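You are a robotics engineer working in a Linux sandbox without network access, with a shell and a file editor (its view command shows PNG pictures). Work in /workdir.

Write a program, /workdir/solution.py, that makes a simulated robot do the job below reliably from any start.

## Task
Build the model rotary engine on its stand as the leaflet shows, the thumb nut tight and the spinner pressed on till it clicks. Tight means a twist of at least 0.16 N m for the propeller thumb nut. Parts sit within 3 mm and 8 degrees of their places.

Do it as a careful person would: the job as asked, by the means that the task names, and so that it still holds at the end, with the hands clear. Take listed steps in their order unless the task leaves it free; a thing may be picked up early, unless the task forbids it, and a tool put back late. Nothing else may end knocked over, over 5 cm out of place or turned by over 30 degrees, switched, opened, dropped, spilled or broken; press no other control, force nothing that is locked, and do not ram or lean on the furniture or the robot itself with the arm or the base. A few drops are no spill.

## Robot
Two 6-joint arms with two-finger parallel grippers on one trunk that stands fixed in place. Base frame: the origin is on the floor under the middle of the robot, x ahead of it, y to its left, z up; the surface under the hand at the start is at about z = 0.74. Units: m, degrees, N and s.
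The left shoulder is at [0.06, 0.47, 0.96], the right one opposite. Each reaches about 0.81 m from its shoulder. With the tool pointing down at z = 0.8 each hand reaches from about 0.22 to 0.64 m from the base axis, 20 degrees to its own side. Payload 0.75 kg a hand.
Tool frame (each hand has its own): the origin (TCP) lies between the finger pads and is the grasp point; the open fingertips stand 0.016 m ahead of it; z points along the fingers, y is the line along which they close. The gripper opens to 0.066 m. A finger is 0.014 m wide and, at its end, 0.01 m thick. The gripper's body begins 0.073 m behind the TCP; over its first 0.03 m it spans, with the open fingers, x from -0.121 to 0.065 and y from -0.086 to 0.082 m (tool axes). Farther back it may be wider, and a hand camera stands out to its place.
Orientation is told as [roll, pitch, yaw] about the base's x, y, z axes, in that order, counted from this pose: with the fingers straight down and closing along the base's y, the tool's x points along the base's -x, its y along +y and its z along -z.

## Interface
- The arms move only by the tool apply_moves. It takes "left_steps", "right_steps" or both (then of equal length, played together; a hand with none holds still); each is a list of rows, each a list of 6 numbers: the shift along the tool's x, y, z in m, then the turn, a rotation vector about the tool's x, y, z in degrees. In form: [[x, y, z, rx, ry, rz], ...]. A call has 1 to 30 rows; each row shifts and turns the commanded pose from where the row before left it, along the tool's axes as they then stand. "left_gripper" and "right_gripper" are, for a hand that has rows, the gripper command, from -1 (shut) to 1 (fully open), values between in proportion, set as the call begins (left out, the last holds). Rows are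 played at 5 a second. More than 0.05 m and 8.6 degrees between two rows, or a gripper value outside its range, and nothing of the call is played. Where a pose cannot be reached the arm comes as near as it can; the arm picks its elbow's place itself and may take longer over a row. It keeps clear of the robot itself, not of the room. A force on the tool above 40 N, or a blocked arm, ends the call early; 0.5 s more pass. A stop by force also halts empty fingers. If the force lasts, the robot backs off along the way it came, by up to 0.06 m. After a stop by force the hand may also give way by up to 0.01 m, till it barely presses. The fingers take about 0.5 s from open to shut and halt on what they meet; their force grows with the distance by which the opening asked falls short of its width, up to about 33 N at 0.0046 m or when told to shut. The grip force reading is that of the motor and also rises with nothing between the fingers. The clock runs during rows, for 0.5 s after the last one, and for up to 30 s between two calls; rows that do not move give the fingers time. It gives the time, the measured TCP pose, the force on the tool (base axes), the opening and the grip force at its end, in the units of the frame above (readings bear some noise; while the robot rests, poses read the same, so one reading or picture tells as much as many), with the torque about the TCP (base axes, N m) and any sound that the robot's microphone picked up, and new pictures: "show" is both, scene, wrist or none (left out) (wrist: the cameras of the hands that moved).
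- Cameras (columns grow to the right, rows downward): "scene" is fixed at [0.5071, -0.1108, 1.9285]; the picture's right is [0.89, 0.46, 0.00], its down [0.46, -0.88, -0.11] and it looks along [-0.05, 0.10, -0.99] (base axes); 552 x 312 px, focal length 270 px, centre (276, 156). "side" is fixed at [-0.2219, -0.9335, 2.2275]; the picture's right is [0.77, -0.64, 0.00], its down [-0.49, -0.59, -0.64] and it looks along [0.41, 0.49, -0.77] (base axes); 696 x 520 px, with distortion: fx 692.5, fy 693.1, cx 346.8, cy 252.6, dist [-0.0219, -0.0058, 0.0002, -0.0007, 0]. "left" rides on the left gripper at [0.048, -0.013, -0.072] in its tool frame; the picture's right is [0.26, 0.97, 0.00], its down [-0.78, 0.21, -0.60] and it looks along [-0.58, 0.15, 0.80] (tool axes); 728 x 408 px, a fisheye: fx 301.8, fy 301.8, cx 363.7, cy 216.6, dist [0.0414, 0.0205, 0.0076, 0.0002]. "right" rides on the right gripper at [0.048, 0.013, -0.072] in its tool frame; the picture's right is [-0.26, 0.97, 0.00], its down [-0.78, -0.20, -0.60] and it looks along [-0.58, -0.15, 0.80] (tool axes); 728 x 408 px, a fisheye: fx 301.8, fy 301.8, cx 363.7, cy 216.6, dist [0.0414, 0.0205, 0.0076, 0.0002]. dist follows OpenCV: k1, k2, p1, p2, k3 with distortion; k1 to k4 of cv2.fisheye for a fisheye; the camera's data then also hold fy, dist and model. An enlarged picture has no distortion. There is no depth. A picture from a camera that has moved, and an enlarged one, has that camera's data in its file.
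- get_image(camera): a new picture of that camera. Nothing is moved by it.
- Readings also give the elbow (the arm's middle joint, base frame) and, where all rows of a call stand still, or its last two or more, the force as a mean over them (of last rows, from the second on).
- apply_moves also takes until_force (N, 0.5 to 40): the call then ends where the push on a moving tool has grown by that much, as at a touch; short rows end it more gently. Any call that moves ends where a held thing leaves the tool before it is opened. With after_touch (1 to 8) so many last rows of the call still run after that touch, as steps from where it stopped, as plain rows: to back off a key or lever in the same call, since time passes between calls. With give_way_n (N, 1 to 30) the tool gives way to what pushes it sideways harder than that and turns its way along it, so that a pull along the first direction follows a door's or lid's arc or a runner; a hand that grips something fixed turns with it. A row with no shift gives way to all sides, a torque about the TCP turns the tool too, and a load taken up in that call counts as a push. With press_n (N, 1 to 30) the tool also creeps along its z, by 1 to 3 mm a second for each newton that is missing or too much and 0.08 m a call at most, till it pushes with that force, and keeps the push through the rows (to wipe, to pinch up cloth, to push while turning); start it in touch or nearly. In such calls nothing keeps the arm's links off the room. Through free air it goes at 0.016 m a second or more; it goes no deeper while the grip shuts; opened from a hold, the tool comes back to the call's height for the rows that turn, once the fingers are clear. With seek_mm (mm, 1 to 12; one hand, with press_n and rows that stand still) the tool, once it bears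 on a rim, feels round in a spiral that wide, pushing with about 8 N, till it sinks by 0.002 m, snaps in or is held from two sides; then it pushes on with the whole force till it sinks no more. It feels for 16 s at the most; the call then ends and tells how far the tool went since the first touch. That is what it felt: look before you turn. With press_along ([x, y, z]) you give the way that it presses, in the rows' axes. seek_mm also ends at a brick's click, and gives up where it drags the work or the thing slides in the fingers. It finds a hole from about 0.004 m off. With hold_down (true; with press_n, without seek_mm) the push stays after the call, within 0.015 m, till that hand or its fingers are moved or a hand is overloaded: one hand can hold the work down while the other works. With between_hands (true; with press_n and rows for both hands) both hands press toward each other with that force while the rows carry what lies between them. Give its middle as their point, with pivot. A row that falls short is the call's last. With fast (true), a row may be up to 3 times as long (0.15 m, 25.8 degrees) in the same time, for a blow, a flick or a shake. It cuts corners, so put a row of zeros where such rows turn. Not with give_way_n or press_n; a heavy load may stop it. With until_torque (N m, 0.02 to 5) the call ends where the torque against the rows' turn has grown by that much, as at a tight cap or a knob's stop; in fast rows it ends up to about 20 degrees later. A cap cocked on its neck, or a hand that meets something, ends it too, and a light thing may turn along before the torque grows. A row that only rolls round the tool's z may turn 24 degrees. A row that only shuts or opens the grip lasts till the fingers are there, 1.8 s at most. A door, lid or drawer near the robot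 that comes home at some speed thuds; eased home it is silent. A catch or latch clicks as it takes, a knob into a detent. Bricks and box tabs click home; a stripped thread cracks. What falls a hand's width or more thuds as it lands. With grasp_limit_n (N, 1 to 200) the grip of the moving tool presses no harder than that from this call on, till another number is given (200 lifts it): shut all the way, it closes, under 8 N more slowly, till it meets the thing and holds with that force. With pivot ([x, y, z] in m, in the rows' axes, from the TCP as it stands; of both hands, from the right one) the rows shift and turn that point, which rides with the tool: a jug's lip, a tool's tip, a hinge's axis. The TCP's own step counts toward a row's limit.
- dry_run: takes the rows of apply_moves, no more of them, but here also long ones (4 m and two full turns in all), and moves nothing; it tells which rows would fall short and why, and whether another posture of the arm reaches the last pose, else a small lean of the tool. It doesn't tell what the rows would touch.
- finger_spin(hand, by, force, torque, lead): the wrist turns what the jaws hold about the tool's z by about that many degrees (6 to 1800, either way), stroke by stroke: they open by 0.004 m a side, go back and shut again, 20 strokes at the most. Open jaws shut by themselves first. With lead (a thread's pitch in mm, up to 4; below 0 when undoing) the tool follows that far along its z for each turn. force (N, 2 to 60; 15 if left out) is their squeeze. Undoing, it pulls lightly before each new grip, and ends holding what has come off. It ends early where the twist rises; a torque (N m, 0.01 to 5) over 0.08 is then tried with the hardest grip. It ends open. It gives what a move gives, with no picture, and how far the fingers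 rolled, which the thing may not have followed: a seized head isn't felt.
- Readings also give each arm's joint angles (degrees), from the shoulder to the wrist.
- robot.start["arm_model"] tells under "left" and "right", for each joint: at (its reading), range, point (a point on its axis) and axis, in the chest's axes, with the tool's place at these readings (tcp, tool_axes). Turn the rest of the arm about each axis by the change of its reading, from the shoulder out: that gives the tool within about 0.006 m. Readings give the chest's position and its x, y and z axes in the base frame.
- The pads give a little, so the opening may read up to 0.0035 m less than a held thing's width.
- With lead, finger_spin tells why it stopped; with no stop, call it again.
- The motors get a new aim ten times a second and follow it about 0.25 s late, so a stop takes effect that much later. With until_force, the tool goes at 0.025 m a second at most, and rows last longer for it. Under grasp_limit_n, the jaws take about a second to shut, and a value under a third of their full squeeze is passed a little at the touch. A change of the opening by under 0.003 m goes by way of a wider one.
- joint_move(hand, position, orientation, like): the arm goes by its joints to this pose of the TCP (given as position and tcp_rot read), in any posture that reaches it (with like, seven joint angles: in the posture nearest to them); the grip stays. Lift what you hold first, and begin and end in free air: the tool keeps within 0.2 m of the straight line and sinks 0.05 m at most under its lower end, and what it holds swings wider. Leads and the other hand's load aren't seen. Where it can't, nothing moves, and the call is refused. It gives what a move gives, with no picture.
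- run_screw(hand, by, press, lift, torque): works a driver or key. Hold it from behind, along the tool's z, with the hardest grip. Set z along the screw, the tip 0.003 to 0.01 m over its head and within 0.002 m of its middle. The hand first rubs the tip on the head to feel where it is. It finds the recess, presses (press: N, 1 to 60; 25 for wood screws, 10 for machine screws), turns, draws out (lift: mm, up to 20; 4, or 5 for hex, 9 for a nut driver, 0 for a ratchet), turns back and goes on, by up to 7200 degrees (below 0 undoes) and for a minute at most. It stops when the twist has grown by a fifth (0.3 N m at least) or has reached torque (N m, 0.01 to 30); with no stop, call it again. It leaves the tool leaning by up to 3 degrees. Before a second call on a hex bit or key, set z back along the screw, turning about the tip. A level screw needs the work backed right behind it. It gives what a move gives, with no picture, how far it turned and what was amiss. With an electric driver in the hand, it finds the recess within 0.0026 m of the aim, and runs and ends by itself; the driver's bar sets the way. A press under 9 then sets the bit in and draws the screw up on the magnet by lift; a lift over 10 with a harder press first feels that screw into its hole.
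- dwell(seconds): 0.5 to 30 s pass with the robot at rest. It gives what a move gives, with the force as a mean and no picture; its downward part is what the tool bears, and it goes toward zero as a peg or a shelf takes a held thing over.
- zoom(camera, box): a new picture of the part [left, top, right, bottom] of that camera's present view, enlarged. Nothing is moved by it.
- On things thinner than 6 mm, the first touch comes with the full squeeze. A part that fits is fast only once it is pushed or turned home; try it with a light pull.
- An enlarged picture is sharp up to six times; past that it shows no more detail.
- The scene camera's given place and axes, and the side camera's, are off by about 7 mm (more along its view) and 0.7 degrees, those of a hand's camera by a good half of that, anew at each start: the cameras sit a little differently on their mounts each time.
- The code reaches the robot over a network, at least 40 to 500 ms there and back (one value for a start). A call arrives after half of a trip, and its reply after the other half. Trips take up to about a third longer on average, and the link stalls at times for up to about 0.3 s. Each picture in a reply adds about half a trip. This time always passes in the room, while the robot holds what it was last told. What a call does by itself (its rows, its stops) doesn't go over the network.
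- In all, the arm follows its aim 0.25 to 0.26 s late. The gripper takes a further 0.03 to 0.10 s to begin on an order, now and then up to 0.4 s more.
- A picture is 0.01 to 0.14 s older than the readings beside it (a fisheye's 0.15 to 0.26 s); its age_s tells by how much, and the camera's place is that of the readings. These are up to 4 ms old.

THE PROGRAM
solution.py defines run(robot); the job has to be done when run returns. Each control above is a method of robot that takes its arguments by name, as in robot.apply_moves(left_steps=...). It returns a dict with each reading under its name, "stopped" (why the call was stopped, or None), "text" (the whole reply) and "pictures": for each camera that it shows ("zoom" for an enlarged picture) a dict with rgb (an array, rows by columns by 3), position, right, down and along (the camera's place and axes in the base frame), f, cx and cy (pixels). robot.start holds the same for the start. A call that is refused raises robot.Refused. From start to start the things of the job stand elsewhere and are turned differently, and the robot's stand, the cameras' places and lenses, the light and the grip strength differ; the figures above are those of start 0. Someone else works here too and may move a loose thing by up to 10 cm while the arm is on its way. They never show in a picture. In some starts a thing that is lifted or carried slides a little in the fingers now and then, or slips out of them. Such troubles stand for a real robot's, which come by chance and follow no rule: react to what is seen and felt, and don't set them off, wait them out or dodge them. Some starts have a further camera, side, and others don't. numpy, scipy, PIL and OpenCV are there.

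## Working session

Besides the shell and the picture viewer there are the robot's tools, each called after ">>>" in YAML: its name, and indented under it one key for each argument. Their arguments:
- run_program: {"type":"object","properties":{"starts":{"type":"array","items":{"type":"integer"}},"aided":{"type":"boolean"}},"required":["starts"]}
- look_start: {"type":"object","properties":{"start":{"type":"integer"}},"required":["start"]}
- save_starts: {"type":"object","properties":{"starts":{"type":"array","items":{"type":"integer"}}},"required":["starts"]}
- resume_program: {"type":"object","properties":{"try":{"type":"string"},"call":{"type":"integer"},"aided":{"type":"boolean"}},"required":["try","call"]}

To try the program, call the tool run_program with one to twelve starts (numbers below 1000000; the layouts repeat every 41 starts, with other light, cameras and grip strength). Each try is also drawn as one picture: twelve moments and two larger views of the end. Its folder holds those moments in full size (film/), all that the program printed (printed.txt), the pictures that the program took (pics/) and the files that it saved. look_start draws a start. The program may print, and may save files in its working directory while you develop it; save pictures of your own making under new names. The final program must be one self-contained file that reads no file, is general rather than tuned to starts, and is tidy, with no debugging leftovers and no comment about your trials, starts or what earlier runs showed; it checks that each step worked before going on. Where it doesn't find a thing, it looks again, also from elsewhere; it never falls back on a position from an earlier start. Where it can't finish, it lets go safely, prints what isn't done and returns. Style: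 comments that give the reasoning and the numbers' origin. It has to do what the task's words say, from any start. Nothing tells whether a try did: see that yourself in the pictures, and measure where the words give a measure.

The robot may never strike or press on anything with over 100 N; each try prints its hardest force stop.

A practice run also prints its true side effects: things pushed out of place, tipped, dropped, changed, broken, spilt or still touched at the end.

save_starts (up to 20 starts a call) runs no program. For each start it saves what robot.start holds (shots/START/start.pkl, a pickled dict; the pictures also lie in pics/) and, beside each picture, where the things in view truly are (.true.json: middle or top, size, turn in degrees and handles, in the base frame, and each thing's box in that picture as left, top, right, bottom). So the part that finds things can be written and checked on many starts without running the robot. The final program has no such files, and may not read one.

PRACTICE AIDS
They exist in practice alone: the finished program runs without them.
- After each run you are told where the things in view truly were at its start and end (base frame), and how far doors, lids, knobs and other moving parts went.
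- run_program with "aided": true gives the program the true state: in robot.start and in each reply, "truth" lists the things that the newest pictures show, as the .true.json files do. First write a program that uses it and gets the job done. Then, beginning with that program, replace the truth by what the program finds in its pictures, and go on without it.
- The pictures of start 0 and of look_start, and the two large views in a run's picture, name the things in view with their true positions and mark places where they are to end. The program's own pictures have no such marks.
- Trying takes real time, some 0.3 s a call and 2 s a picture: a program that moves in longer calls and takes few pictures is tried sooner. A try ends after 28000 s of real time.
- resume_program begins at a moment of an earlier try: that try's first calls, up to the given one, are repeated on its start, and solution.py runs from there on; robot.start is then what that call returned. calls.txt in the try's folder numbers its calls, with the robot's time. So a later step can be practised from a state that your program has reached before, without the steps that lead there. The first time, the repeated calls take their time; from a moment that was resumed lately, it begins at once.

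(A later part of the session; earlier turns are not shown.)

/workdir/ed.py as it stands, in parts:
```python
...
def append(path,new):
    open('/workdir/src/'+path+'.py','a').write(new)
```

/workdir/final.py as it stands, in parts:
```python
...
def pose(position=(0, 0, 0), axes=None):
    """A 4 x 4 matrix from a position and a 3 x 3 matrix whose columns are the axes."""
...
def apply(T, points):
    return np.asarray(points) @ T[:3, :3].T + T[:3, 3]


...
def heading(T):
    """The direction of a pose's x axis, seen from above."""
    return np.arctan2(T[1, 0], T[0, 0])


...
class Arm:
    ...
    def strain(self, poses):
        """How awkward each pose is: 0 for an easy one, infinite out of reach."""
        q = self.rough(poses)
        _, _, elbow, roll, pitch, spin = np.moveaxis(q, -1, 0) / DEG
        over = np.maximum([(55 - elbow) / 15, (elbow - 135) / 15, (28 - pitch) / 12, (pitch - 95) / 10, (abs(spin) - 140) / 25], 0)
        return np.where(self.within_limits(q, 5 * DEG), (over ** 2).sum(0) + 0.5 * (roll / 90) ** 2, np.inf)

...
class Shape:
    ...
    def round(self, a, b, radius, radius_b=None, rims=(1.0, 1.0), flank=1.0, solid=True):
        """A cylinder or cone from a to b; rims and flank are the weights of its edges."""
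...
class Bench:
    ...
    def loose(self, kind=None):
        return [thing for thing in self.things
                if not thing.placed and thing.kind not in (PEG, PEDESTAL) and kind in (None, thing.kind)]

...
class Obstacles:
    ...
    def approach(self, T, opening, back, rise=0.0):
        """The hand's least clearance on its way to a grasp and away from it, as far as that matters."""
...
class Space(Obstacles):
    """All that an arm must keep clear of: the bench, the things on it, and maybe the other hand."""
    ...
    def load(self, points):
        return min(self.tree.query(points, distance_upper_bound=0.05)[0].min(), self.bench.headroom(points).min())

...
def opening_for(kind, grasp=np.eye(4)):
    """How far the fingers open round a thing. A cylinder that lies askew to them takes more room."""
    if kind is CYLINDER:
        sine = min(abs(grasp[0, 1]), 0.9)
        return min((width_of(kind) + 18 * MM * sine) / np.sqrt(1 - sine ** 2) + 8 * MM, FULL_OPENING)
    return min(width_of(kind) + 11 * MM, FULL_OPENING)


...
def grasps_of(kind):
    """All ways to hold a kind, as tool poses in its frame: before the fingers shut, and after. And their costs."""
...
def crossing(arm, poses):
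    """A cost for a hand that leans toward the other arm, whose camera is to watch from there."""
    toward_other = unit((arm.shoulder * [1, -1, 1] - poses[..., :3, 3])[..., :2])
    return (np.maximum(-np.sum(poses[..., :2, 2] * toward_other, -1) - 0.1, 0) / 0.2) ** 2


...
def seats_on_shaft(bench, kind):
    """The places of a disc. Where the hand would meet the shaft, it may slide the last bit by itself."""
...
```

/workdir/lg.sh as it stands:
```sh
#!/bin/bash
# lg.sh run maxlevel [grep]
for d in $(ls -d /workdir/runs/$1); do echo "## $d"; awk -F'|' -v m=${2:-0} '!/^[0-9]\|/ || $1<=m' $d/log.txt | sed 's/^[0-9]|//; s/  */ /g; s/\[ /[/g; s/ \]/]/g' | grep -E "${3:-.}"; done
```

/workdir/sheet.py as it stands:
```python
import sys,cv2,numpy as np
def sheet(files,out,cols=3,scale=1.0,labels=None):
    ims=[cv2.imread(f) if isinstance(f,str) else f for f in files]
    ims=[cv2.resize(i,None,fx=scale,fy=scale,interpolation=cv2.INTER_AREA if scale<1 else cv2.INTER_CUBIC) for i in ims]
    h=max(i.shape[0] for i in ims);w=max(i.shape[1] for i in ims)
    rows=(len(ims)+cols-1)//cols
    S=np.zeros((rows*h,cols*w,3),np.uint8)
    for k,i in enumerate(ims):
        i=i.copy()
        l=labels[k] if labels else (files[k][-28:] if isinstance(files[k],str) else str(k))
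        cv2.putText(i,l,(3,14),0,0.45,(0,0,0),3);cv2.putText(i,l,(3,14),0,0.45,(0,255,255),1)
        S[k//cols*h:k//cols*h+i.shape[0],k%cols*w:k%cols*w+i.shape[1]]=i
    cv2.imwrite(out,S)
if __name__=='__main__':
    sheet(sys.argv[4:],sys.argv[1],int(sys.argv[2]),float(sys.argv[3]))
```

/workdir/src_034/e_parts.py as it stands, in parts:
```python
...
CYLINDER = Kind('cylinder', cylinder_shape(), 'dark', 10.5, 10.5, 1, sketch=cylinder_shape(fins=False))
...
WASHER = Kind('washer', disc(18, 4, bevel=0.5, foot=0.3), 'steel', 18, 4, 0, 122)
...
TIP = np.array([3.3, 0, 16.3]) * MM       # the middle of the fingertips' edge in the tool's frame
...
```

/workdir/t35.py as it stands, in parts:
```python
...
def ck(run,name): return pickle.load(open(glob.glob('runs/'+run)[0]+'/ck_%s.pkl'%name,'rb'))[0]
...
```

```bash
cd /workdir && cat src/h_bench.py; for s in 545 554 537; do ./lg.sh "034*$s" 1 | awk -F'|' '$1<=42' | grep -v cylinder | cut -c1-100; done; python3 - <<'E'
import glob,json
for l in (12,21,4):
    f=glob.glob('/workdir/shots/%d/pics/*.true.json'%l)+glob.glob('/workdir/shots/%d/*.true.json'%l)
    seen={}
    for x in f:
        d=json.load(open(x))
        for t in (d if isinstance(d,list) else d.get('things',[])):
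            if 'cylinder' not in t['name']: seen[t['name']]=t.get('middle') or t.get('top')
    print(l,seen)
E
```

```text
from g_find import *

# ---------------------------------------------------------------- what lies on the bench

# The most telling kinds come first, so that what they explain is not taken for something else.
KIT = {STAND: 1, RING: 1, INTAKE: 1, PROPELLER: 1, PUSH_RODS: 1, CRANKCASE: 1, COVER: 1, BOSS: 1, CYLINDER: 9,
       NUT: 1, WASHER: 1, SPINNER: 1, PEDESTAL: 3, PEG: 12}


class Bench:
    """The mat, the leaflet behind it, and the things found."""

    def __init__(self, middle, arms=()):
        self.middle, self.arms = middle, arms
        self.things = []
        self.setbacks = 0       # how often the present step has gone wrong
        self.leaflet = (-np.inf, np.inf)        # its ends along y
        self.reserved = np.zeros((0, 3))        # where a hand is to go, so that nothing is laid there

    @property
    def whim(self):
        """After a setback the costs of the grasps are shuffled by this much, so that another one gets its turn."""
        return 1.0 * self.setbacks

    def on_mat(self, point, margin=0.0):
        return np.all(np.abs(point - self.middle)[..., :2] < MAT_SIZE / 2 - margin, -1)

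    def edge(self):
        """Points along the mat's edge, which a finger may meet with its flank."""
        corners = self.middle + np.c_[MAT_SIZE / 2 * [[1, 1], [1, -1], [-1, -1], [-1, 1]], np.zeros(4)]
        return np.concatenate([np.linspace(a, b, int(norm(b - a) / (3 * MM))) for a, b in zip(corners, np.roll(corners, 1, 0))])

    def measure(self, views):
        """Finds the mat's edges and the leaflet's ends."""
        def profile(points, test):      # how much of each row of points passes, where any view shows it
            passed, shown = np.zeros((2, len(points)))
            for view in views:
                flat = points.reshape(-1, 3)
                valid = shows(view, flat) & (unit(view.pose[:3, 3] - flat)[:, 2] > 0.6)
                passed += (valid & test(view, colours_at(view, flat))).reshape(len(points), -1).sum(1)
                shown += valid.reshape(len(points), -1).sum(1)
            return passed / np.maximum(shown, 1)

        steps = np.arange(-30, 31) * MM
        for axis in (0, 1):
            out, along = np.eye(3)[axis], np.linspace(-0.45, 0.45, 60)[:, None] * MAT_SIZE[1 - axis] * np.eye(3)[1 - axis]
            green = [profile(self.middle + (steps[:, None, None] + sign * MAT_SIZE[axis] / 2) * out + along,
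                             lambda view, rgb: is_mat(rgb)) - 0.4 for sign in (-1, 1)]
            self.middle = self.middle + out * steps[np.argmax(np.cumsum(green[1] - green[0]))]
        y = self.middle[1] + np.arange(-0.5, 0.5, 0.01)
        strip = y[:, None, None] * Y + (self.middle[0] + MAT_SIZE[0] / 2 + np.arange(40, 76, 3)[:, None] * MM) * X
        paper = np.convolve(profile(strip, lambda view, rgb: likeness(view, rgb, 'paper') > 0.3), np.ones(3) / 3, 'same')
        total = np.r_[0, np.cumsum(paper - 0.25)]
        first, last = np.unravel_index(np.argmax(np.triu(total - total[:, None])), (len(total),) * 2)
        if last - first > 15:
            self.leaflet = (y[first] - 0.015, y[last - 1] + 0.015)

    def floor(self, points, margin=-3 * MM):
        return np.where(self.on_mat(points, margin), 0.0, TABLE)

    def headroom(self, points):
        """How far points are from mat, table and leaflet, which begins 15 mm behind the mat and leans by 28 degrees."""
        x, y, z = np.moveaxis(points, -1, 0)
        before = self.middle[0] + MAT_SIZE[0] / 2 + 12 * MM + 0.48 * z - x
        return np.minimum(z - self.floor(points), np.max([before, self.leaflet[0] - y, y - self.leaflet[1], z - 0.28], 0))

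    def all(self, kind):
        return [thing for thing in self.things if thing.kind is kind]

    @property
    def stand(self):
        return self.all(STAND)[0]

    def loose(self, kind=None):
        return [thing for thing in self.things
                if not thing.placed and thing.kind not in (PEG, PEDESTAL) and kind in (None, thing.kind)]

    def lying_on(self, thing):
        """A loose thing that reaches over this one, if any does."""
        own = thing.cloud()
        below = cKDTree(own[:, :2])
        for other in self.loose():
            points = other.cloud()
            points = points[below.query(points[:, :2], distance_upper_bound=2 * MM)[0] < 2 * MM]
            if other is not thing and len(points) > 12:
                under = own[cKDTree(points[:, :2]).query(own[:, :2], distance_upper_bound=3 * MM)[0] < 3 * MM]
                if points[:, 2].mean() > under[:, 2].mean():
                    return other
        return None

    def overshadowed(self, points, margin=0.0):
        """Whether the finished model would hang over a thing, given by its points, or hide it from the hands.

        The cylinders reach out 86 mm. To get behind the model, a hand has to lean right across it.
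        """
        offsets = (points - self.stand.middle)[..., :2]
        x, y = np.moveaxis(offsets.mean(-2), -1, 0)
        return (norm(offsets).min(-1) < 86 * MM + margin) | (x > -30 * MM) & (np.abs(y) < 0.11 + margin)

    def model(self, without=None):
        """The shape of the stand and of what has been built on it."""
        shape = Shape()
        for part in self.things:
            if part.placed and part is not without:
                shape.add(part.kind.sketch, part.pose, edges=False)
        return shape

    def plans(self, views):
        """Parts lie on the mat or just beside it; what lies farther off belongs to other work."""
        edge = MAT_SIZE / 2 + 0.09
        return [Plan(view, self.middle[:2] - edge, self.middle[:2] + edge) for view in views]

    def explained(self, point, kind):
        """Whether a thing already found lies at this place."""
        for thing in self.things:
            local = apply(inv(thing.pose), point)
            if thing.kind is CYLINDER:
                if norm(local[:2] - [np.clip(local[0], 0, 55 * MM), 0]) < 13 * MM or norm(point - thing.middle) < 15 * MM:
                    return True
            elif thing.kind not in (PEG, PEDESTAL) or kind in (PEG, PEDESTAL):
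                if norm((point - thing.middle)[:2]) < thing.kind.radius + min(kind.radius, 10 * MM) / 2:
                    return True
        return False

    def search(self, views, kinds=KIT):
        """Adds what the views show of the kinds that are not complete yet. Returns the things added."""
        plans, added = self.plans(views), []
        for kind in kinds:
            wanted = KIT[kind] - len(self.all(kind))
            if wanted <= 0:
                continue
            fits, tried = [], []
            for score, eye, ray, angle in sorted((p for plan in plans for p in plan.peaks(kind, 0.25)), key=lambda p: -p[0]):
                point = eye + ray
                if (not self.on_mat(point, -0.055) or self.headroom(point) < 0 or self.explained(point, kind)
                        or any(norm(point - p) < max(kind.radius, 16 * MM) for p in tried)):
                    continue
                tried.append(point)
                chosen = best_views(views, point, 30 * MM if kind is CYLINDER else kind.radius)
                floors = [0] + [TABLE] * (not self.on_mat(point, 10 * MM)) + [9 * MM] * (kind in (PROPELLER, WASHER, NUT))
                if chosen:
                    thing = identify(kind, chosen, eye, ray, angle, floors)
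                    fits.append((thing.share * (1 if kind is CYLINDER else thing.colour_match(chosen)), thing))
                if sum(merit > 0.55 for merit, _ in fits) >= wanted or len(tried) >= wanted + 4:
                    break
            for merit, thing in sorted(fits, key=lambda fit: -fit[0]):
                if merit > 0.3 and len(self.all(kind)) < KIT[kind] and not self.explained(thing.middle, kind):
                    thing.merit = merit
                    self.things.append(thing)
                    added.append(thing)
        return added
## /workdir/runs/034_start545
42|83 stand [505.07 120.18 0.15] yaw 30 tilt 0 merit 0.68
42|83 mounting ring [433.3 232.43 -0.16] yaw -0 tilt 0 merit 0.83
42|83 intake pipe ring [561.3 414.32 -0.13] yaw 3 tilt 0 merit 0.71
42|83 propeller [342.18 120.5 8.39] yaw 90 tilt 0 merit 0.75
42|83 push rod ring [653.18 -235.47 -1.83] yaw 64 tilt 7 merit 0.84
42|83 crankcase [549.27 0.35 0.04] yaw 51 tilt 0 merit 0.80
42|83 crankcase cover [377.09 -78.77 0.28] yaw 50 tilt 0 merit 0.86
42|83 propeller boss [507.24 -94.59 -0.13] yaw -1 tilt 1 merit 0.74
42|83 thumb nut [416.8 -234.94 40.86] yaw -0 tilt 10 merit 0.62
42|83 spinner [345.26 -271.6 -0.12] yaw -0 tilt 0 merit 0.67
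42|83 peg [558.2 445.39 -1.72] yaw -0 tilt 0 merit 0.63
42|83 peg [420.25 -154.66 -1.28] yaw 0 tilt 0 merit 0.58
42|83 peg [554.86 -209.44 -1.37] yaw 0 tilt 0 merit 0.39
42|83 peg [338.58 -2.51 0.1] yaw 0 tilt 0 merit 0.30
42|83 == checkpoint survey 42 cpu 59 rss 290
42|83 STEP room round the stand
## /workdir/runs/034_start554
42|74 stand [505.26 20.33 0.12] yaw 30 tilt 0 merit 0.70
42|74 mounting ring [614.25 75.34 0.26] yaw -0 tilt 0 merit 0.85
42|74 intake pipe ring [567.3 422.19 0.02] yaw 105 tilt 0 merit 0.80
42|74 propeller [405. -223.18 1.74] yaw 111 tilt 7 merit 0.73
42|74 push rod ring [628.38 -330.5 -0.06] yaw 36 tilt 1 merit 0.90
42|74 crankcase [542.22 -169.76 0.12] yaw 73 tilt 0 merit 0.77
42|74 crankcase cover [435.33 -179.8 0.01] yaw 51 tilt 0 merit 0.84
42|74 propeller boss [332.58 -384.18 -4.96] yaw 0 tilt 5 merit 0.83
42|74 thumb nut [392.78 -422.23 -9.16] yaw 0 tilt 11 merit 0.91
42|74 spinner [564.26 -82.6 0.11] yaw 0 tilt 0 merit 0.84
42|74 pedestal [342.2 20.25 -0.39] yaw 0 tilt 0 merit 0.66
42|74 pedestal [358.43 -111.03 -0.97] yaw 0 tilt 0 merit 0.32
42|74 peg [554.67 -310.08 -0.67] yaw 0 tilt 0 merit 0.50
42|74 peg [584.77 -155.02 -1.] yaw 0 tilt 0 merit 0.42
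42|74 == checkpoint survey 42 cpu 59 rss 278
42|74 STEP room round the stand
## /workdir/runs/034_start537
42|70 stand [505.26 120.13 -0.] yaw 30 tilt 0 merit 0.75
42|70 mounting ring [439.18 449.42 0.36] yaw -1 tilt 0 merit 0.79
42|70 intake pipe ring [652.4 439.35 -1.38] yaw 103 tilt 9 merit 0.70
42|70 propeller [394.05 -95.89 -0.12] yaw 90 tilt 0 merit 0.72
42|70 push rod ring [583.03 -294.56 0.64] yaw 118 tilt 0 merit 0.88
42|70 crankcase [585.1 -54.67 0.29] yaw 30 tilt 0 merit 0.73
42|70 crankcase cover [485.23 -59.59 0.01] yaw 30 tilt 0 merit 0.77
42|70 propeller boss [332.97 -177.21 -4.8] yaw -0 tilt 1 merit 0.85
42|70 thumb nut [522.44 14.33 0.48] yaw 1 tilt 0 merit 0.78
42|70 washer [422.14 -234.22 0.19] yaw -0 tilt 0 merit 0.86
42|70 spinner [331.12 1.68 -0.46] yaw 0 tilt 0 merit 0.54
42|70 pedestal [342.07 119.89 0.51] yaw -0 tilt 0 merit 0.68
42|70 peg [419.78 -154.72 -0.97] yaw -0 tilt 0 merit 0.46
42|70 peg [554.7 -209.19 -1.04] yaw -0 tilt 0 merit 0.44
42|70 peg [393.93 -223.22 0.] yaw 0 tilt 0 merit 0.42
42|70 == checkpoint survey 42 cpu 63 rss 290
42|70 STEP room round the stand
 File "/workdir/src/l_top.py", line 214, in run
 job.attempt(step)
 ~~~~~~~~~~~^^^^^^
 File "/workdir/src/k_build.py", line 243, in attempt
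 return step(*arguments)
 File "/workdir/src/k_build.py", line 224, in fit
 thing = self.deliver(bring, *arguments)
 File "/workdir/src/k_build.py", line 216, in deliver
 bring(*arguments)
 ~~~~~^^^^^^^^^^^^
 File "/workdir/src/k_build.py", line 127, in bring_disc
 goal = self.fetch(kind, next(iter(self.bench.loose(kind)), None), seats_on_shaft(self.bench, kind))
 File "/workdir/src/j_hands.py", line 562, in fetch
 self.make_room(thing)
 ~~~~~~~~~~~~~~^^^^^^^
 File "/workdir/src/j_hands.py", line 517, in make_room
 self.put_down()
 ~~~~~~~~~~~~~^^
 File "/workdir/src/j_hands.py", line 491, in put_down
 self.go(arm, self.tool_for(shifted(move.goal.pose, 28 * MM * Z)))
 ~~~~~~~^^^^^^^^^^^^^^^^^^^^^^^^^^^^^^^^^^^^^^^^^^^^^^^^^^^^^^^^^^
 File "/workdir/src/j_hands.py", line 106, in go
 self.travel(arm, goal, opening)
 ~~~~~~~~~~~^^^^^^^^^^^^^^^^^^^^
 File "/workdir/src/j_hands.py", line 112, in travel
 arm.follow(path, learn=True, opening=opening, still=2)
 ~~~~~~~~~~^^^^^^^^^^^^^^^^^^^^^^^^^^^^^^^^^^^^^^^^^^^^
 File "/workdir/src/c_arm.py", line 308, in follow
 self.play(aims, **options)
 ~~~~~~~~~^^^^^^^^^^^^^^^^^
 File "/workdir/src/c_arm.py", line 280, in play
 self.send(poses[1:], **options)
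 ~~~~~~~~~^^^^^^^^^^^^^^^^^^^^^^
 File "/workdir/src/c_arm.py", line 262, in send
 self._heard(self.robot.apply_moves(**{self.side + '_steps': rows[first:first + 30]}, **options))
 ~~~~~~~~~~~~~~~~~~~~~~^^^^^^^^^^^^^^^^^^^^^^^^^^^^^^^^^^^^^^^^^^^^^^^^^^^^^^^^^^^^^
 File "/workdir/dev3.py", line 16, in g
 if time.time()-T0>LIMIT[0]: raise TimeUp()
 ^^^^^^^^^^^^^^
 File "/workdir/dev3.py", line 44, in run
 try: f(robot)
 ~^^^^^^^
 File "solution.py", line 8, in run
 ST['robot']=Proxy(robot); l_top.run(ST['robot'])
 ~~~~~~~~~^^^^^^^^^^^^^
 File "/workdir/src/l_top.py", line 221, in run
 job.stand_back()
 ~~~~~~~~~~~~~~^^
 File "/workdir/src/l_top.py", line 191, in stand_back
 step()
 ~~~~^^
 File "/workdir/src/j_hands.py", line 456, in recover
 arm.send([])
 ~~~~~~~~^^^^
 File "/workdir/src/c_arm.py", line 262, in send
 self._heard(self.robot.apply_moves(**{self.side + '_steps': rows[first:first + 30]}, **options))
 ~~~~~~~~~~~~~~~~~~~~~~^^^^^^^^^^^^^^^^^^^^^^^^^^^^^^^^^^^^^^^^^^^^^^^^^^^^^^^^^^^^^
 File "/workdir/dev3.py", line 16, in g
 if time.time()-T0>LIMIT[0]: raise TimeUp()
 ^^^^^^^^^^^^^^
12 {'mounting ring': None, 'intake pipe ring': None, 'crankcase': None, 'crankcase cover': None, 'push rod ring': None, 'propeller boss': None, 'wooden propeller': None}
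21 {'mounting ring': None, 'intake pipe ring': None, 'crankcase': None, 'crankcase cover': None, 'push rod ring': None, 'propeller boss': None, 'wooden propeller': None}
4 {'mounting ring': None, 'intake pipe ring': None, 'crankcase': None, 'crankcase cover': None, 'push rod ring': None, 'propeller boss': None, 'wooden propeller': None}
```

```bash
cd /workdir && cat pv.py | head -30; ./lg.sh '034*537' 1 | awk -F'|' '$1>=1362 && $1<=1480' | cut -c1-220 | head -50; python3 pv.py '034*545' 3 0.6 0 1 2 3 4 5 && cp v/a.png v/b.png;  python3 pv.py '034*554' 3 0.6 0 1 2 3 4 5
```

```text
"""python3 pv.py run cols scale idx... -> v/a.png with overlays (idx may be a tag; suffix r = raw)"""
from dev3 import *
from sheet import sheet
run=sorted(glob.glob('/workdir/runs/'+sys.argv[1]))[-1]; L=pickle.load(open(run+'/views.pkl','rb')); ims=[];lab=[]
for a in sys.argv[4:]:
    raw=a[0].isdigit() and a.endswith('r'); a=a[:-1] if raw else a
    ix=range(int(a.split('-')[0]),int(a.split('-')[-1])+1) if a[0].isdigit() else [i for i,d in enumerate(L) if d['tag']==a]
    for i in ix:
        d=L[i]; v=View.__new__(View); v.__dict__.update(d); v._slopes={}; v.blind=None; v.rgb=cv2.imread(d['file'])[...,::-1].copy()
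        im=overlay(v,[] if raw else [(KINDS[n].sketch,inv(v.pose)@T) for n,T in d['things']],own_fingers(v)); k=728/max(im.shape)
        ims.append(cv2.resize(im,None,fx=k,fy=k)); lab.append('%d %s %s'%(i,d['tag'],d.get('side','')[:1]))
sheet(ims,'/workdir/v/a.png',int(sys.argv[2]),float(sys.argv[3]),lab)
1362|1830 align right [0.66 0.39 0.78] share 0.45
1362|1830 align left [0.32 0.08 -0.35] share 0.74
1362|1830 placed [0.35 -0.22 -0.17 -0.05 -0.06 -0.16] [0.63 0.56]
1362|1830 == checkpoint propeller 1362 cpu 445 rss 302
1362|1830 STEP washer
1365|1839 bearings right True [0. -0. -0.02 -0.01 0. -0.] [-0.01 0.08 0.05 -0.06 -0.01 -0.04]
1370|1845 bearings right True [0. 0. 0.01 0. -0. -0.] [0.02 -0.02 -0.03 0.03 -0.01 -0.04]
1372|1846 inspect washer [420.21 -234.71 8.47] z [0. 0. 1.] merit 0.89
1372|1846 choose washer right cost 1.3 z [0. 0. -1.] tip [0. 0. -2.] at [455. -225. 2.] roll 0 2861
1375|1880 bearings right True [0.05 0.02 0.03 0.01 -0.01 -0.] [0.09 0.16 0.22 0.01 0.01 -0.05]
1377|1881 before [0.12 -0.23 -0.08 0.04 0. -0.] share 0.78
1381|1884 at grasp [-1.01 -0.44 -1.07 -0.36 0.56 -0.12]
1382|1886 shut 34.8 31.8 [-1.48 0.6 -0.88 -0.45 0.48 -0.11]
1387|1890 grip [-0.04 -0.25 0.46 -1.8 -0.38 0.01] [0.75 0.75] opening 34.8 [-1.59 0.34 -3.1]
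1387|1890 choose washer right cost 2.3 z [-0.01 0.02 -1.] tip [-2. 0. -3.] at [455. -225. 4.] roll 0 69
1391|1904 bearings right True [0.04 -0.08 0.03 -0. 0.01 -0.01] [0.05 -0.26 0.18 0.03 0.02 -0.06]
1393|1905 grip [-0.02 -0.06 -0.01 0.18 -0.1 0.] [0.77 0.77] opening 34.8 [-1.58 0.29 -3.09]
1397|1909 put down [-0.02 0.09 4.39 -0.25 0.43 0.36]
1402|1918 bearings right True [0. -0.02 0.01 -0. 0. -0.] [0.24 -0.12 -0.01 -0.03 0.01 -0.03]
1407|1923 bearings right True [-0.01 -0.01 0.02 0. -0. 0.] [-0.16 -0.19 0.06 0.02 -0.02 0.02]
1409|1924 inspect washer [455.4 -224.95 -0.34] z [0. -0. 1.] merit 0.86
1409|1924 choose washer right cost 2.1 z [0. 0. -1.] tip [0. 0. 1.] at [475. -205. 0.] roll 0 466
1412|1958 bearings right True [-0.02 -0. -0. -0. 0. -0.] [-0.06 -0.01 0.05 -0.04 0. -0.02]
1414|1959 before [0.16 -0.09 -0.07 0.1 0.08 -0.] share 0.81
1419|1964 at grasp [1.23 0.63 0.66 -0.12 -0.21 0.23]
1420|1965 shut 34.2 31.6 [0.27 1.35 0.35 -0.21 -0.16 0.18]
1423|1968 grip [-0.52 0.04 1.02 -0.19 0.09 0.] [0.77 0.76] opening 34.2 [0.62 -0.05 0.23]
1423|1968 choose washer right cost 0.3 z [0. -0. -1.] tip [1. -0. 0.] at [475. -205. 0.] roll 0 59
1427|1982 bearings right True [0. 0.01 0. 0.01 0.01 -0.] [0.03 -0.1 -0.12 0.09 0.02 -0.04]
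1429|1983 grip [0.1 -0.05 0.14 0.06 -0.11 -0.] [0.81 0.81] opening 34.2 [0.72 -0.1 0.08]
1433|1987 put down [-0.77 -0.97 0.02 0.02 0.07 0.42]
1438|1996 bearings right True [-0.01 -0. 0. -0. 0. -0.] [0. -0.03 0.2 -0.03 0.02 -0.01]
1443|2001 bearings right True [-0. -0.03 -0. 0. -0. 0.] [-0.06 -0.37 0.06 -0.01 -0.05 0.1]
1445|2002 inspect washer [474.24 -205.99 0.04] z [0. -0. 1.] merit 0.84
1445|2002 choose washer right cost 2.0 z [0. 0. -1.] tip [0. 0. 1.] at [475. -205. 0.] roll 0 444
1448|2037 bearings right True [-0. 0.01 0.01 0. -0. -0.] [-0.03 -0.02 0.41 0.01 0.02 -0.03]
1450|2038 before [0.1 -0.06 -0.19 0.08 0.08 -0.] share 0.83
1456|2044 at grasp [-0.08 -0.26 0.17 -0.3 -0.11 -0.21]
1457|2045 shut 34.4 32.3 [-1.07 -0.03 -0.54 -0.37 -0.05 -0.1]
1461|2048 grip [0.13 -0.12 -0.4 -0.18 -0.27 0.] [0.74 0.74] opening 34.4 [-1. 0.43 0.75]
1461|2048 choose washer right cost 0.1 z [-0. -0. -1.] tip [-1. 0. 1.] at [475. -205. 0.] roll 0 1
1465|2062 bearings right True [0. -0.01 0.01 0. 0. -0.] [0.03 -0.12 0.27 0.05 0.02 -0.02]
1467|2063 grip [-0.03 0.05 -0.17 -0.04 -0.08 0.] [0.78 0.78] opening 34.4 [-1.04 0.48 0.91]
1472|2067 put down [0.55 0.46 -0.85 0.14 -0.24 0.04]
1477|2076 bearings right True [0.01 0.01 0.01 0. -0. -0.] [0.05 0.07 -0.13 0.01 -0.01 -0.01]
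```

View /workdir/v/b.png

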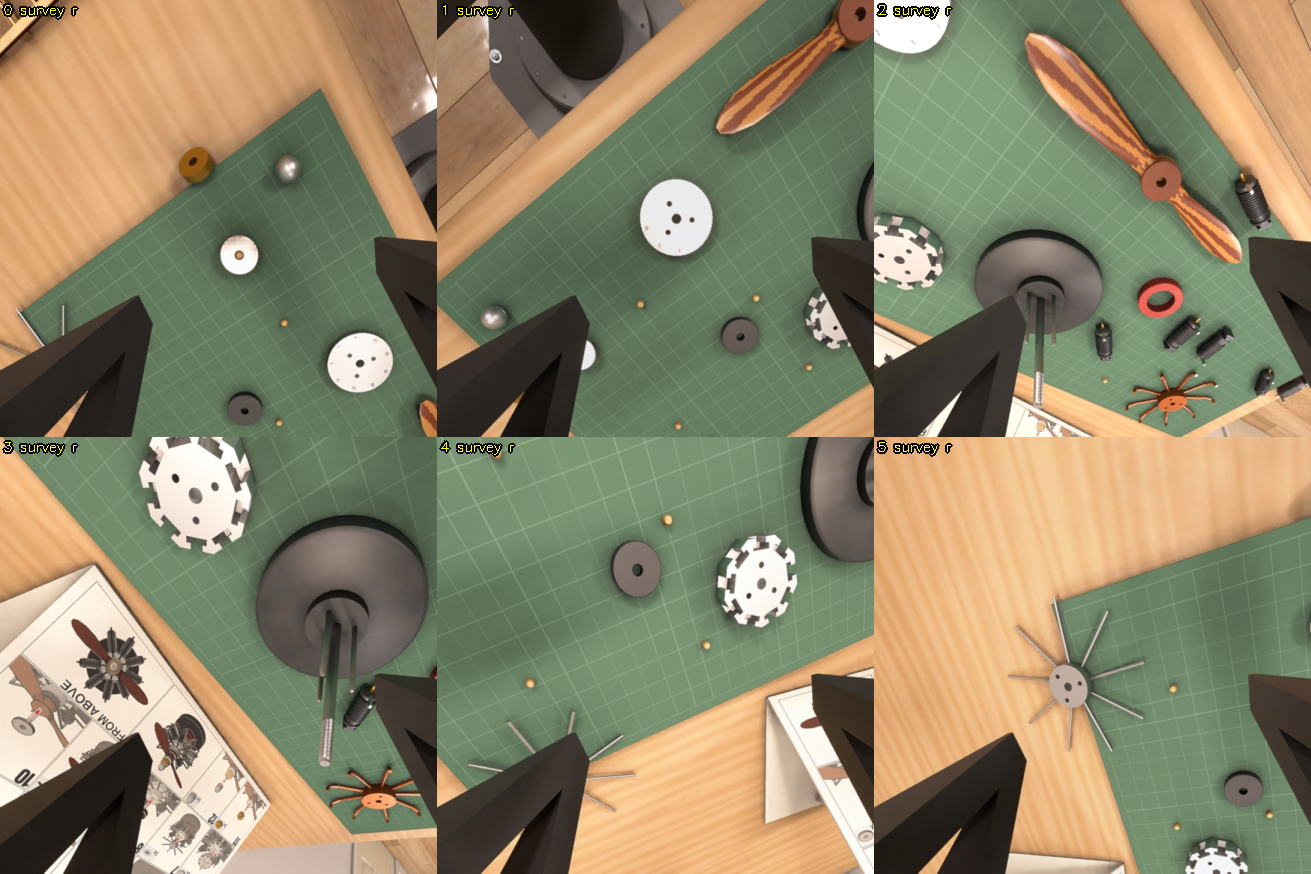

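View /workdir/v/a.png

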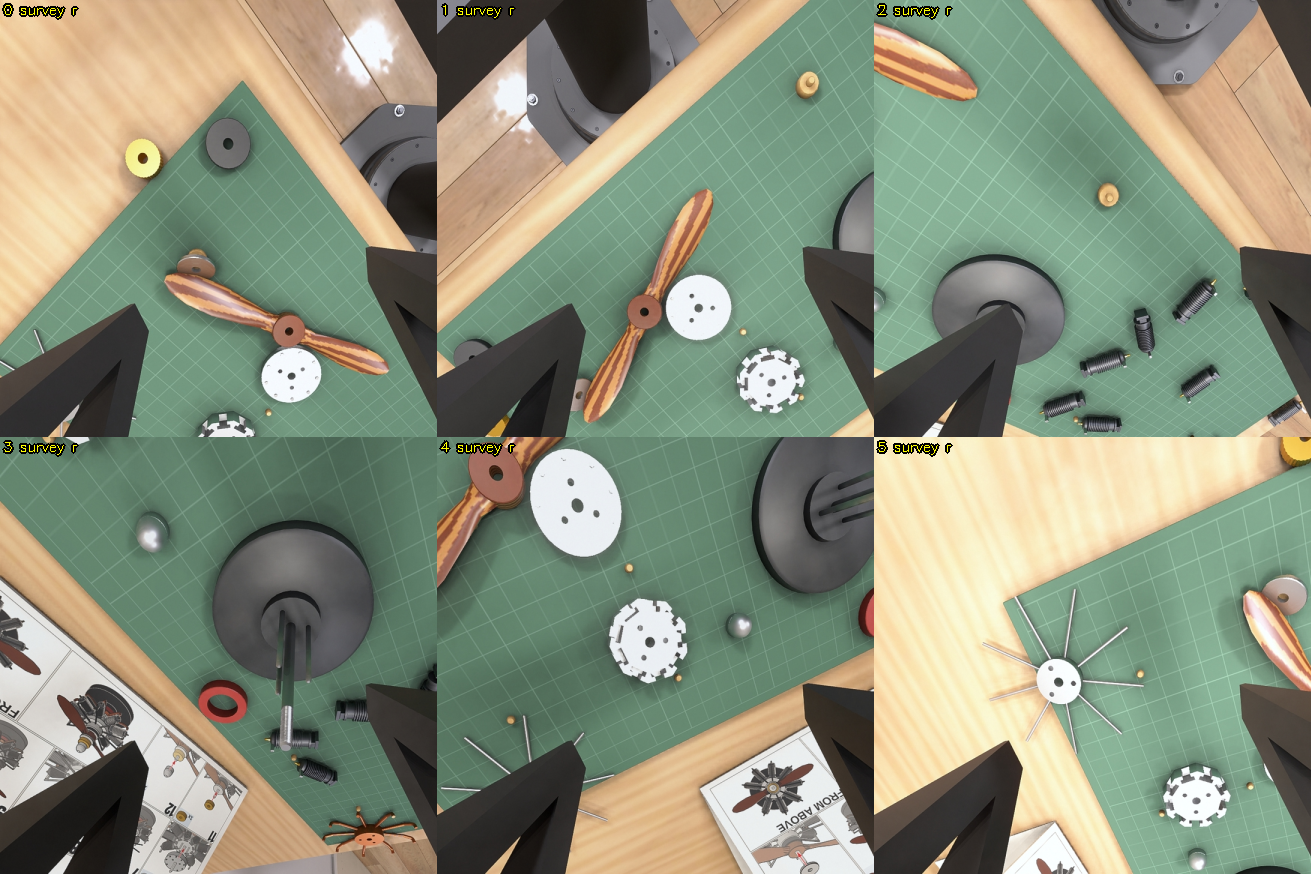

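```bash
cd /workdir && sed -n 108,194p src/e_parts.py; python3 pv.py '034*554' 4 0.45 347-358;  cat > t40.py <<'E'
from t35 import *
job=ck('034*537','propeller'); b=job.bench; t=b.loose(WASHER)[0]
print([(x.kind.name,np.round(x.pose[:3,3]/MM),round(heading(x.pose)/DEG)) for x in b.things if x.placed and x.kind is not CYLINDER])
og,g,c=grasps_of(WASHER)
for arm in job.arms:
    sp=Space(b,arm,[t]); out=[]
    for goal in seats_on_shaft(b,WASHER)[:2]:
        P=goal.pose@g; Q=P.copy(); Q[:,2,3]+=goal.rise; st=c+arm.strain(P)+arm.strain(Q)+crossing(arm,P)
        for i in np.nonzero(st<30)[0]: out.append((sp.approach(P[i],opening_for(WASHER),0*Z,goal.rise)/MM,st[i],goal.pose[2,3]/MM,np.round(P[i][:3,2],2),np.round(apply(g[i],TIP)/MM,1)))
    print(arm.side,len(out))
    for o in sorted(out,key=lambda o:-o[0])[:6]: print('  %.1f %.1f %.0f'%o[:3],*o[3:])
E
python3 t40.py
```

```text
    return shape


def propeller_shape():
    """The blades lie along x and are twisted: their leading edge is the higher one."""
    shape = disc(17, 14, bevel=0.5)
    sections = [(17, 9.3, 9.0, 3), (28, 8, 8, 4.5), (50, 12.5, 11.7, 5), (78, 15.7, 14.3, 4.5), (104, 14.8, 13.6, 3.5),
                (122, 9.3, 8.5, 2), (130, 3.3, 2.2, 0.5)]
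    for R in (np.eye(3), turn(Z * np.pi)):
        leading = np.array([[x, front, 7 + rise] for x, front, _, rise in sections]) @ R
        trailing = np.array([[x, -back, 7 - rise] for x, _, back, rise in sections]) @ R
        shape.lines(np.r_[leading, trailing[::-1]], weight=0.3, spacing=3)
        for i in range(len(sections) - 1):
            corners = np.r_[leading[i:i + 2], trailing[i:i + 2]]
            shape.solid(np.r_[corners - Z * 1.5, corners + Z * 0.1])
    return shape


def nut_shape():
    """A knurled wheel on a narrow collar."""
    shape = Shape()
    shape.round([0, 0, 0], [0, 0, 4.5], 8, rims=(0.2, 0), flank=0.2)
    shape.round([0, 0, 4.5], [0, 0, 13.5], 14.9, rims=(0.7, 1), flank=0.7)
    bores(shape, 13.5, False)
    return shape


class SpinnerShape(Shape):
    """Half an egg on a low drum."""

    FOOT, RADII = Z * 7.5, np.array([11.05, 11.05, 15])

    def __init__(self):
        super().__init__()
        self.round(0 * Z, self.FOOT, self.RADII[0])
        self.solid([self.FOOT + self.RADII * (radial(way) * np.cos(up) + Z * np.sin(up))
                    for way in np.arange(0, 360, 24) * DEG for up in np.arange(0, 81, 20) * DEG])

    def outline(self, eye):
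        """Scaled by its radii the egg is a ball, whose outline is a circle."""
        e, angles = (eye / MM - self.FOOT) / self.RADII, np.arange(60)[:, None] * 6 * DEG
        u, v = square_to(unit(e))
        points = e / (e @ e) + np.sqrt(max(1 - 1 / (e @ e), 0)) * (u * np.cos(angles) + v * np.sin(angles))
        egg = (self.FOOT + points * self.RADII) * MM, unit((v * np.cos(angles) - u * np.sin(angles)) * self.RADII), np.full(60, 0.8)
        return [np.r_[drum, more[points[:, 2] > 0]] for drum, more in zip(super().outline(eye), egg)]


def peg_shape(radius, height):
    shape = Shape()
    shape.round([0, 0, 0], [0, 0, height], radius, rims=(0.5, 0), flank=1)
    shape.round([0, 0, height], [0, 0, height + 0.5], radius, radius - 0.8, rims=(0, 1), flank=0, solid=False)
    if radius > 5:      # a pedestal carries a pin
        shape.round([0, 0, height], [0, 0, height + 7], 3.4, rims=(0, 0), flank=0.5)
    return shape


class Kind:
    """A kind of thing. It looks the same after a turn by 1/fold of a circle; fold 0 means round.

    radius and height are its hub's, seat the height of its underside in the finished model.
    """

    def __init__(self, name, shape, colour, radius, height, fold=0, seat=None, sketch=None):
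        self.name, self.shape, self.sketch, self.colour, self.fold = name, shape, sketch or shape, colour, fold
        self.radius, self.height, self.seat = radius * MM, height * MM, seat and seat * MM
        self.middle = 28 * MM * X if fold == 1 else self.height / 2 * Z
        # The error of a distance judged by apparent size, as a share; of the stand, close views show only the shaft.
        self.blur = 0.15 / {'stand': 4, 'cylinder': 20}.get(name, radius)
        self.cloud = self.sketch.cloud(2.5 * MM if radius < 50 else 3.5 * MM)


STAND = Kind('stand', stand_shape(), 'dark', 65, 14, 3)
RING = Kind('mounting ring', ring_shape(), 'red', 26, 12, 0, 26)
INTAKE = Kind('intake pipe ring', intake_shape(), 'copper', 23, 16, 3, 38)
CRANKCASE = Kind('crankcase', crankcase_shape(), 'steel', 33, 20, 3, 54)
CYLINDER = Kind('cylinder', cylinder_shape(), 'dark', 10.5, 10.5, 1, sketch=cylinder_shape(fins=False))
CYLINDER_ENDS = cylinder_shape(0, fins=False)
COVER = Kind('crankcase cover', cover_shape(), 'steel', 32.5, 10, 3, 74)
PUSH_RODS = Kind('push rod ring', push_rod_shape(), 'steel', 21, 14, 3, 84)
BOSS = Kind('propeller boss', disc(18.9, 10, bevel=0.5, foot=0.8), 'dark', 19, 10, 0, 98)
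PROPELLER = Kind('propeller', propeller_shape(), 'wood', 17, 14, 2, 108)
WASHER = Kind('washer', disc(18, 4, bevel=0.5, foot=0.3), 'steel', 18, 4, 0, 122)
NUT = Kind('thumb nut', nut_shape(), 'bright brass', 15, 13.5, 0, 127)
SPINNER = Kind('spinner', SpinnerShape(), 'steel', 11, 7.5, 0, 143.7)
PEG = Kind('peg', peg_shape(3.5, 8), 'pine', 3.5, 8)
PEDESTAL = Kind('pedestal', peg_shape(9, 9), 'pine', 9, 9)

[('stand', array([505., 121.,  -0.]), 31), ('mounting ring', array([505., 121.,  26.]), -19), ('intake pipe ring', array([505., 121.,  38.]), 31), ('crankcase', array([505., 121.,  54.]), 32), ('crankcase cover', array([505., 121.,  74.]), 31), ('push rod ring', array([505., 121.,  84.]), 31), ('propeller boss', array([505., 121.,  98.]), 1), ('propeller', array([505., 121., 108.]), 141)]
right 4
  6.1 9.3 126 [ 0.38  0.67 -0.64] [4.  2.3 4.9]
  4.7 7.1 126 [ 0.38  0.67 -0.64] [4.  2.3 2.2]
  3.9 9.2 122 [ 0.38  0.67 -0.64] [4.  2.3 4.9]
  1.8 7.1 122 [ 0.38  0.67 -0.64] [4.  2.3 2.2]
left 1864
  6.2 15.5 126 [ 0.49  0.59 -0.64] [4.3 1.6 4.9]
  6.2 16.0 126 [ 0.49  0.59 -0.64] [4.3 1.6 4.9]
  6.2 12.8 122 [ 0.66  0.39 -0.64] [4.6 0.  4.9]
  6.2 13.3 122 [ 0.66  0.39 -0.64] [4.6 0.  4.9]
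  6.2 5.2 122 [ 0.39 -0.66 -0.64] [-0.  -4.6  4.9]
  6.2 5.5 122 [ 0.72 -0.25 -0.64] [ 3.  -3.5  4.9]
```

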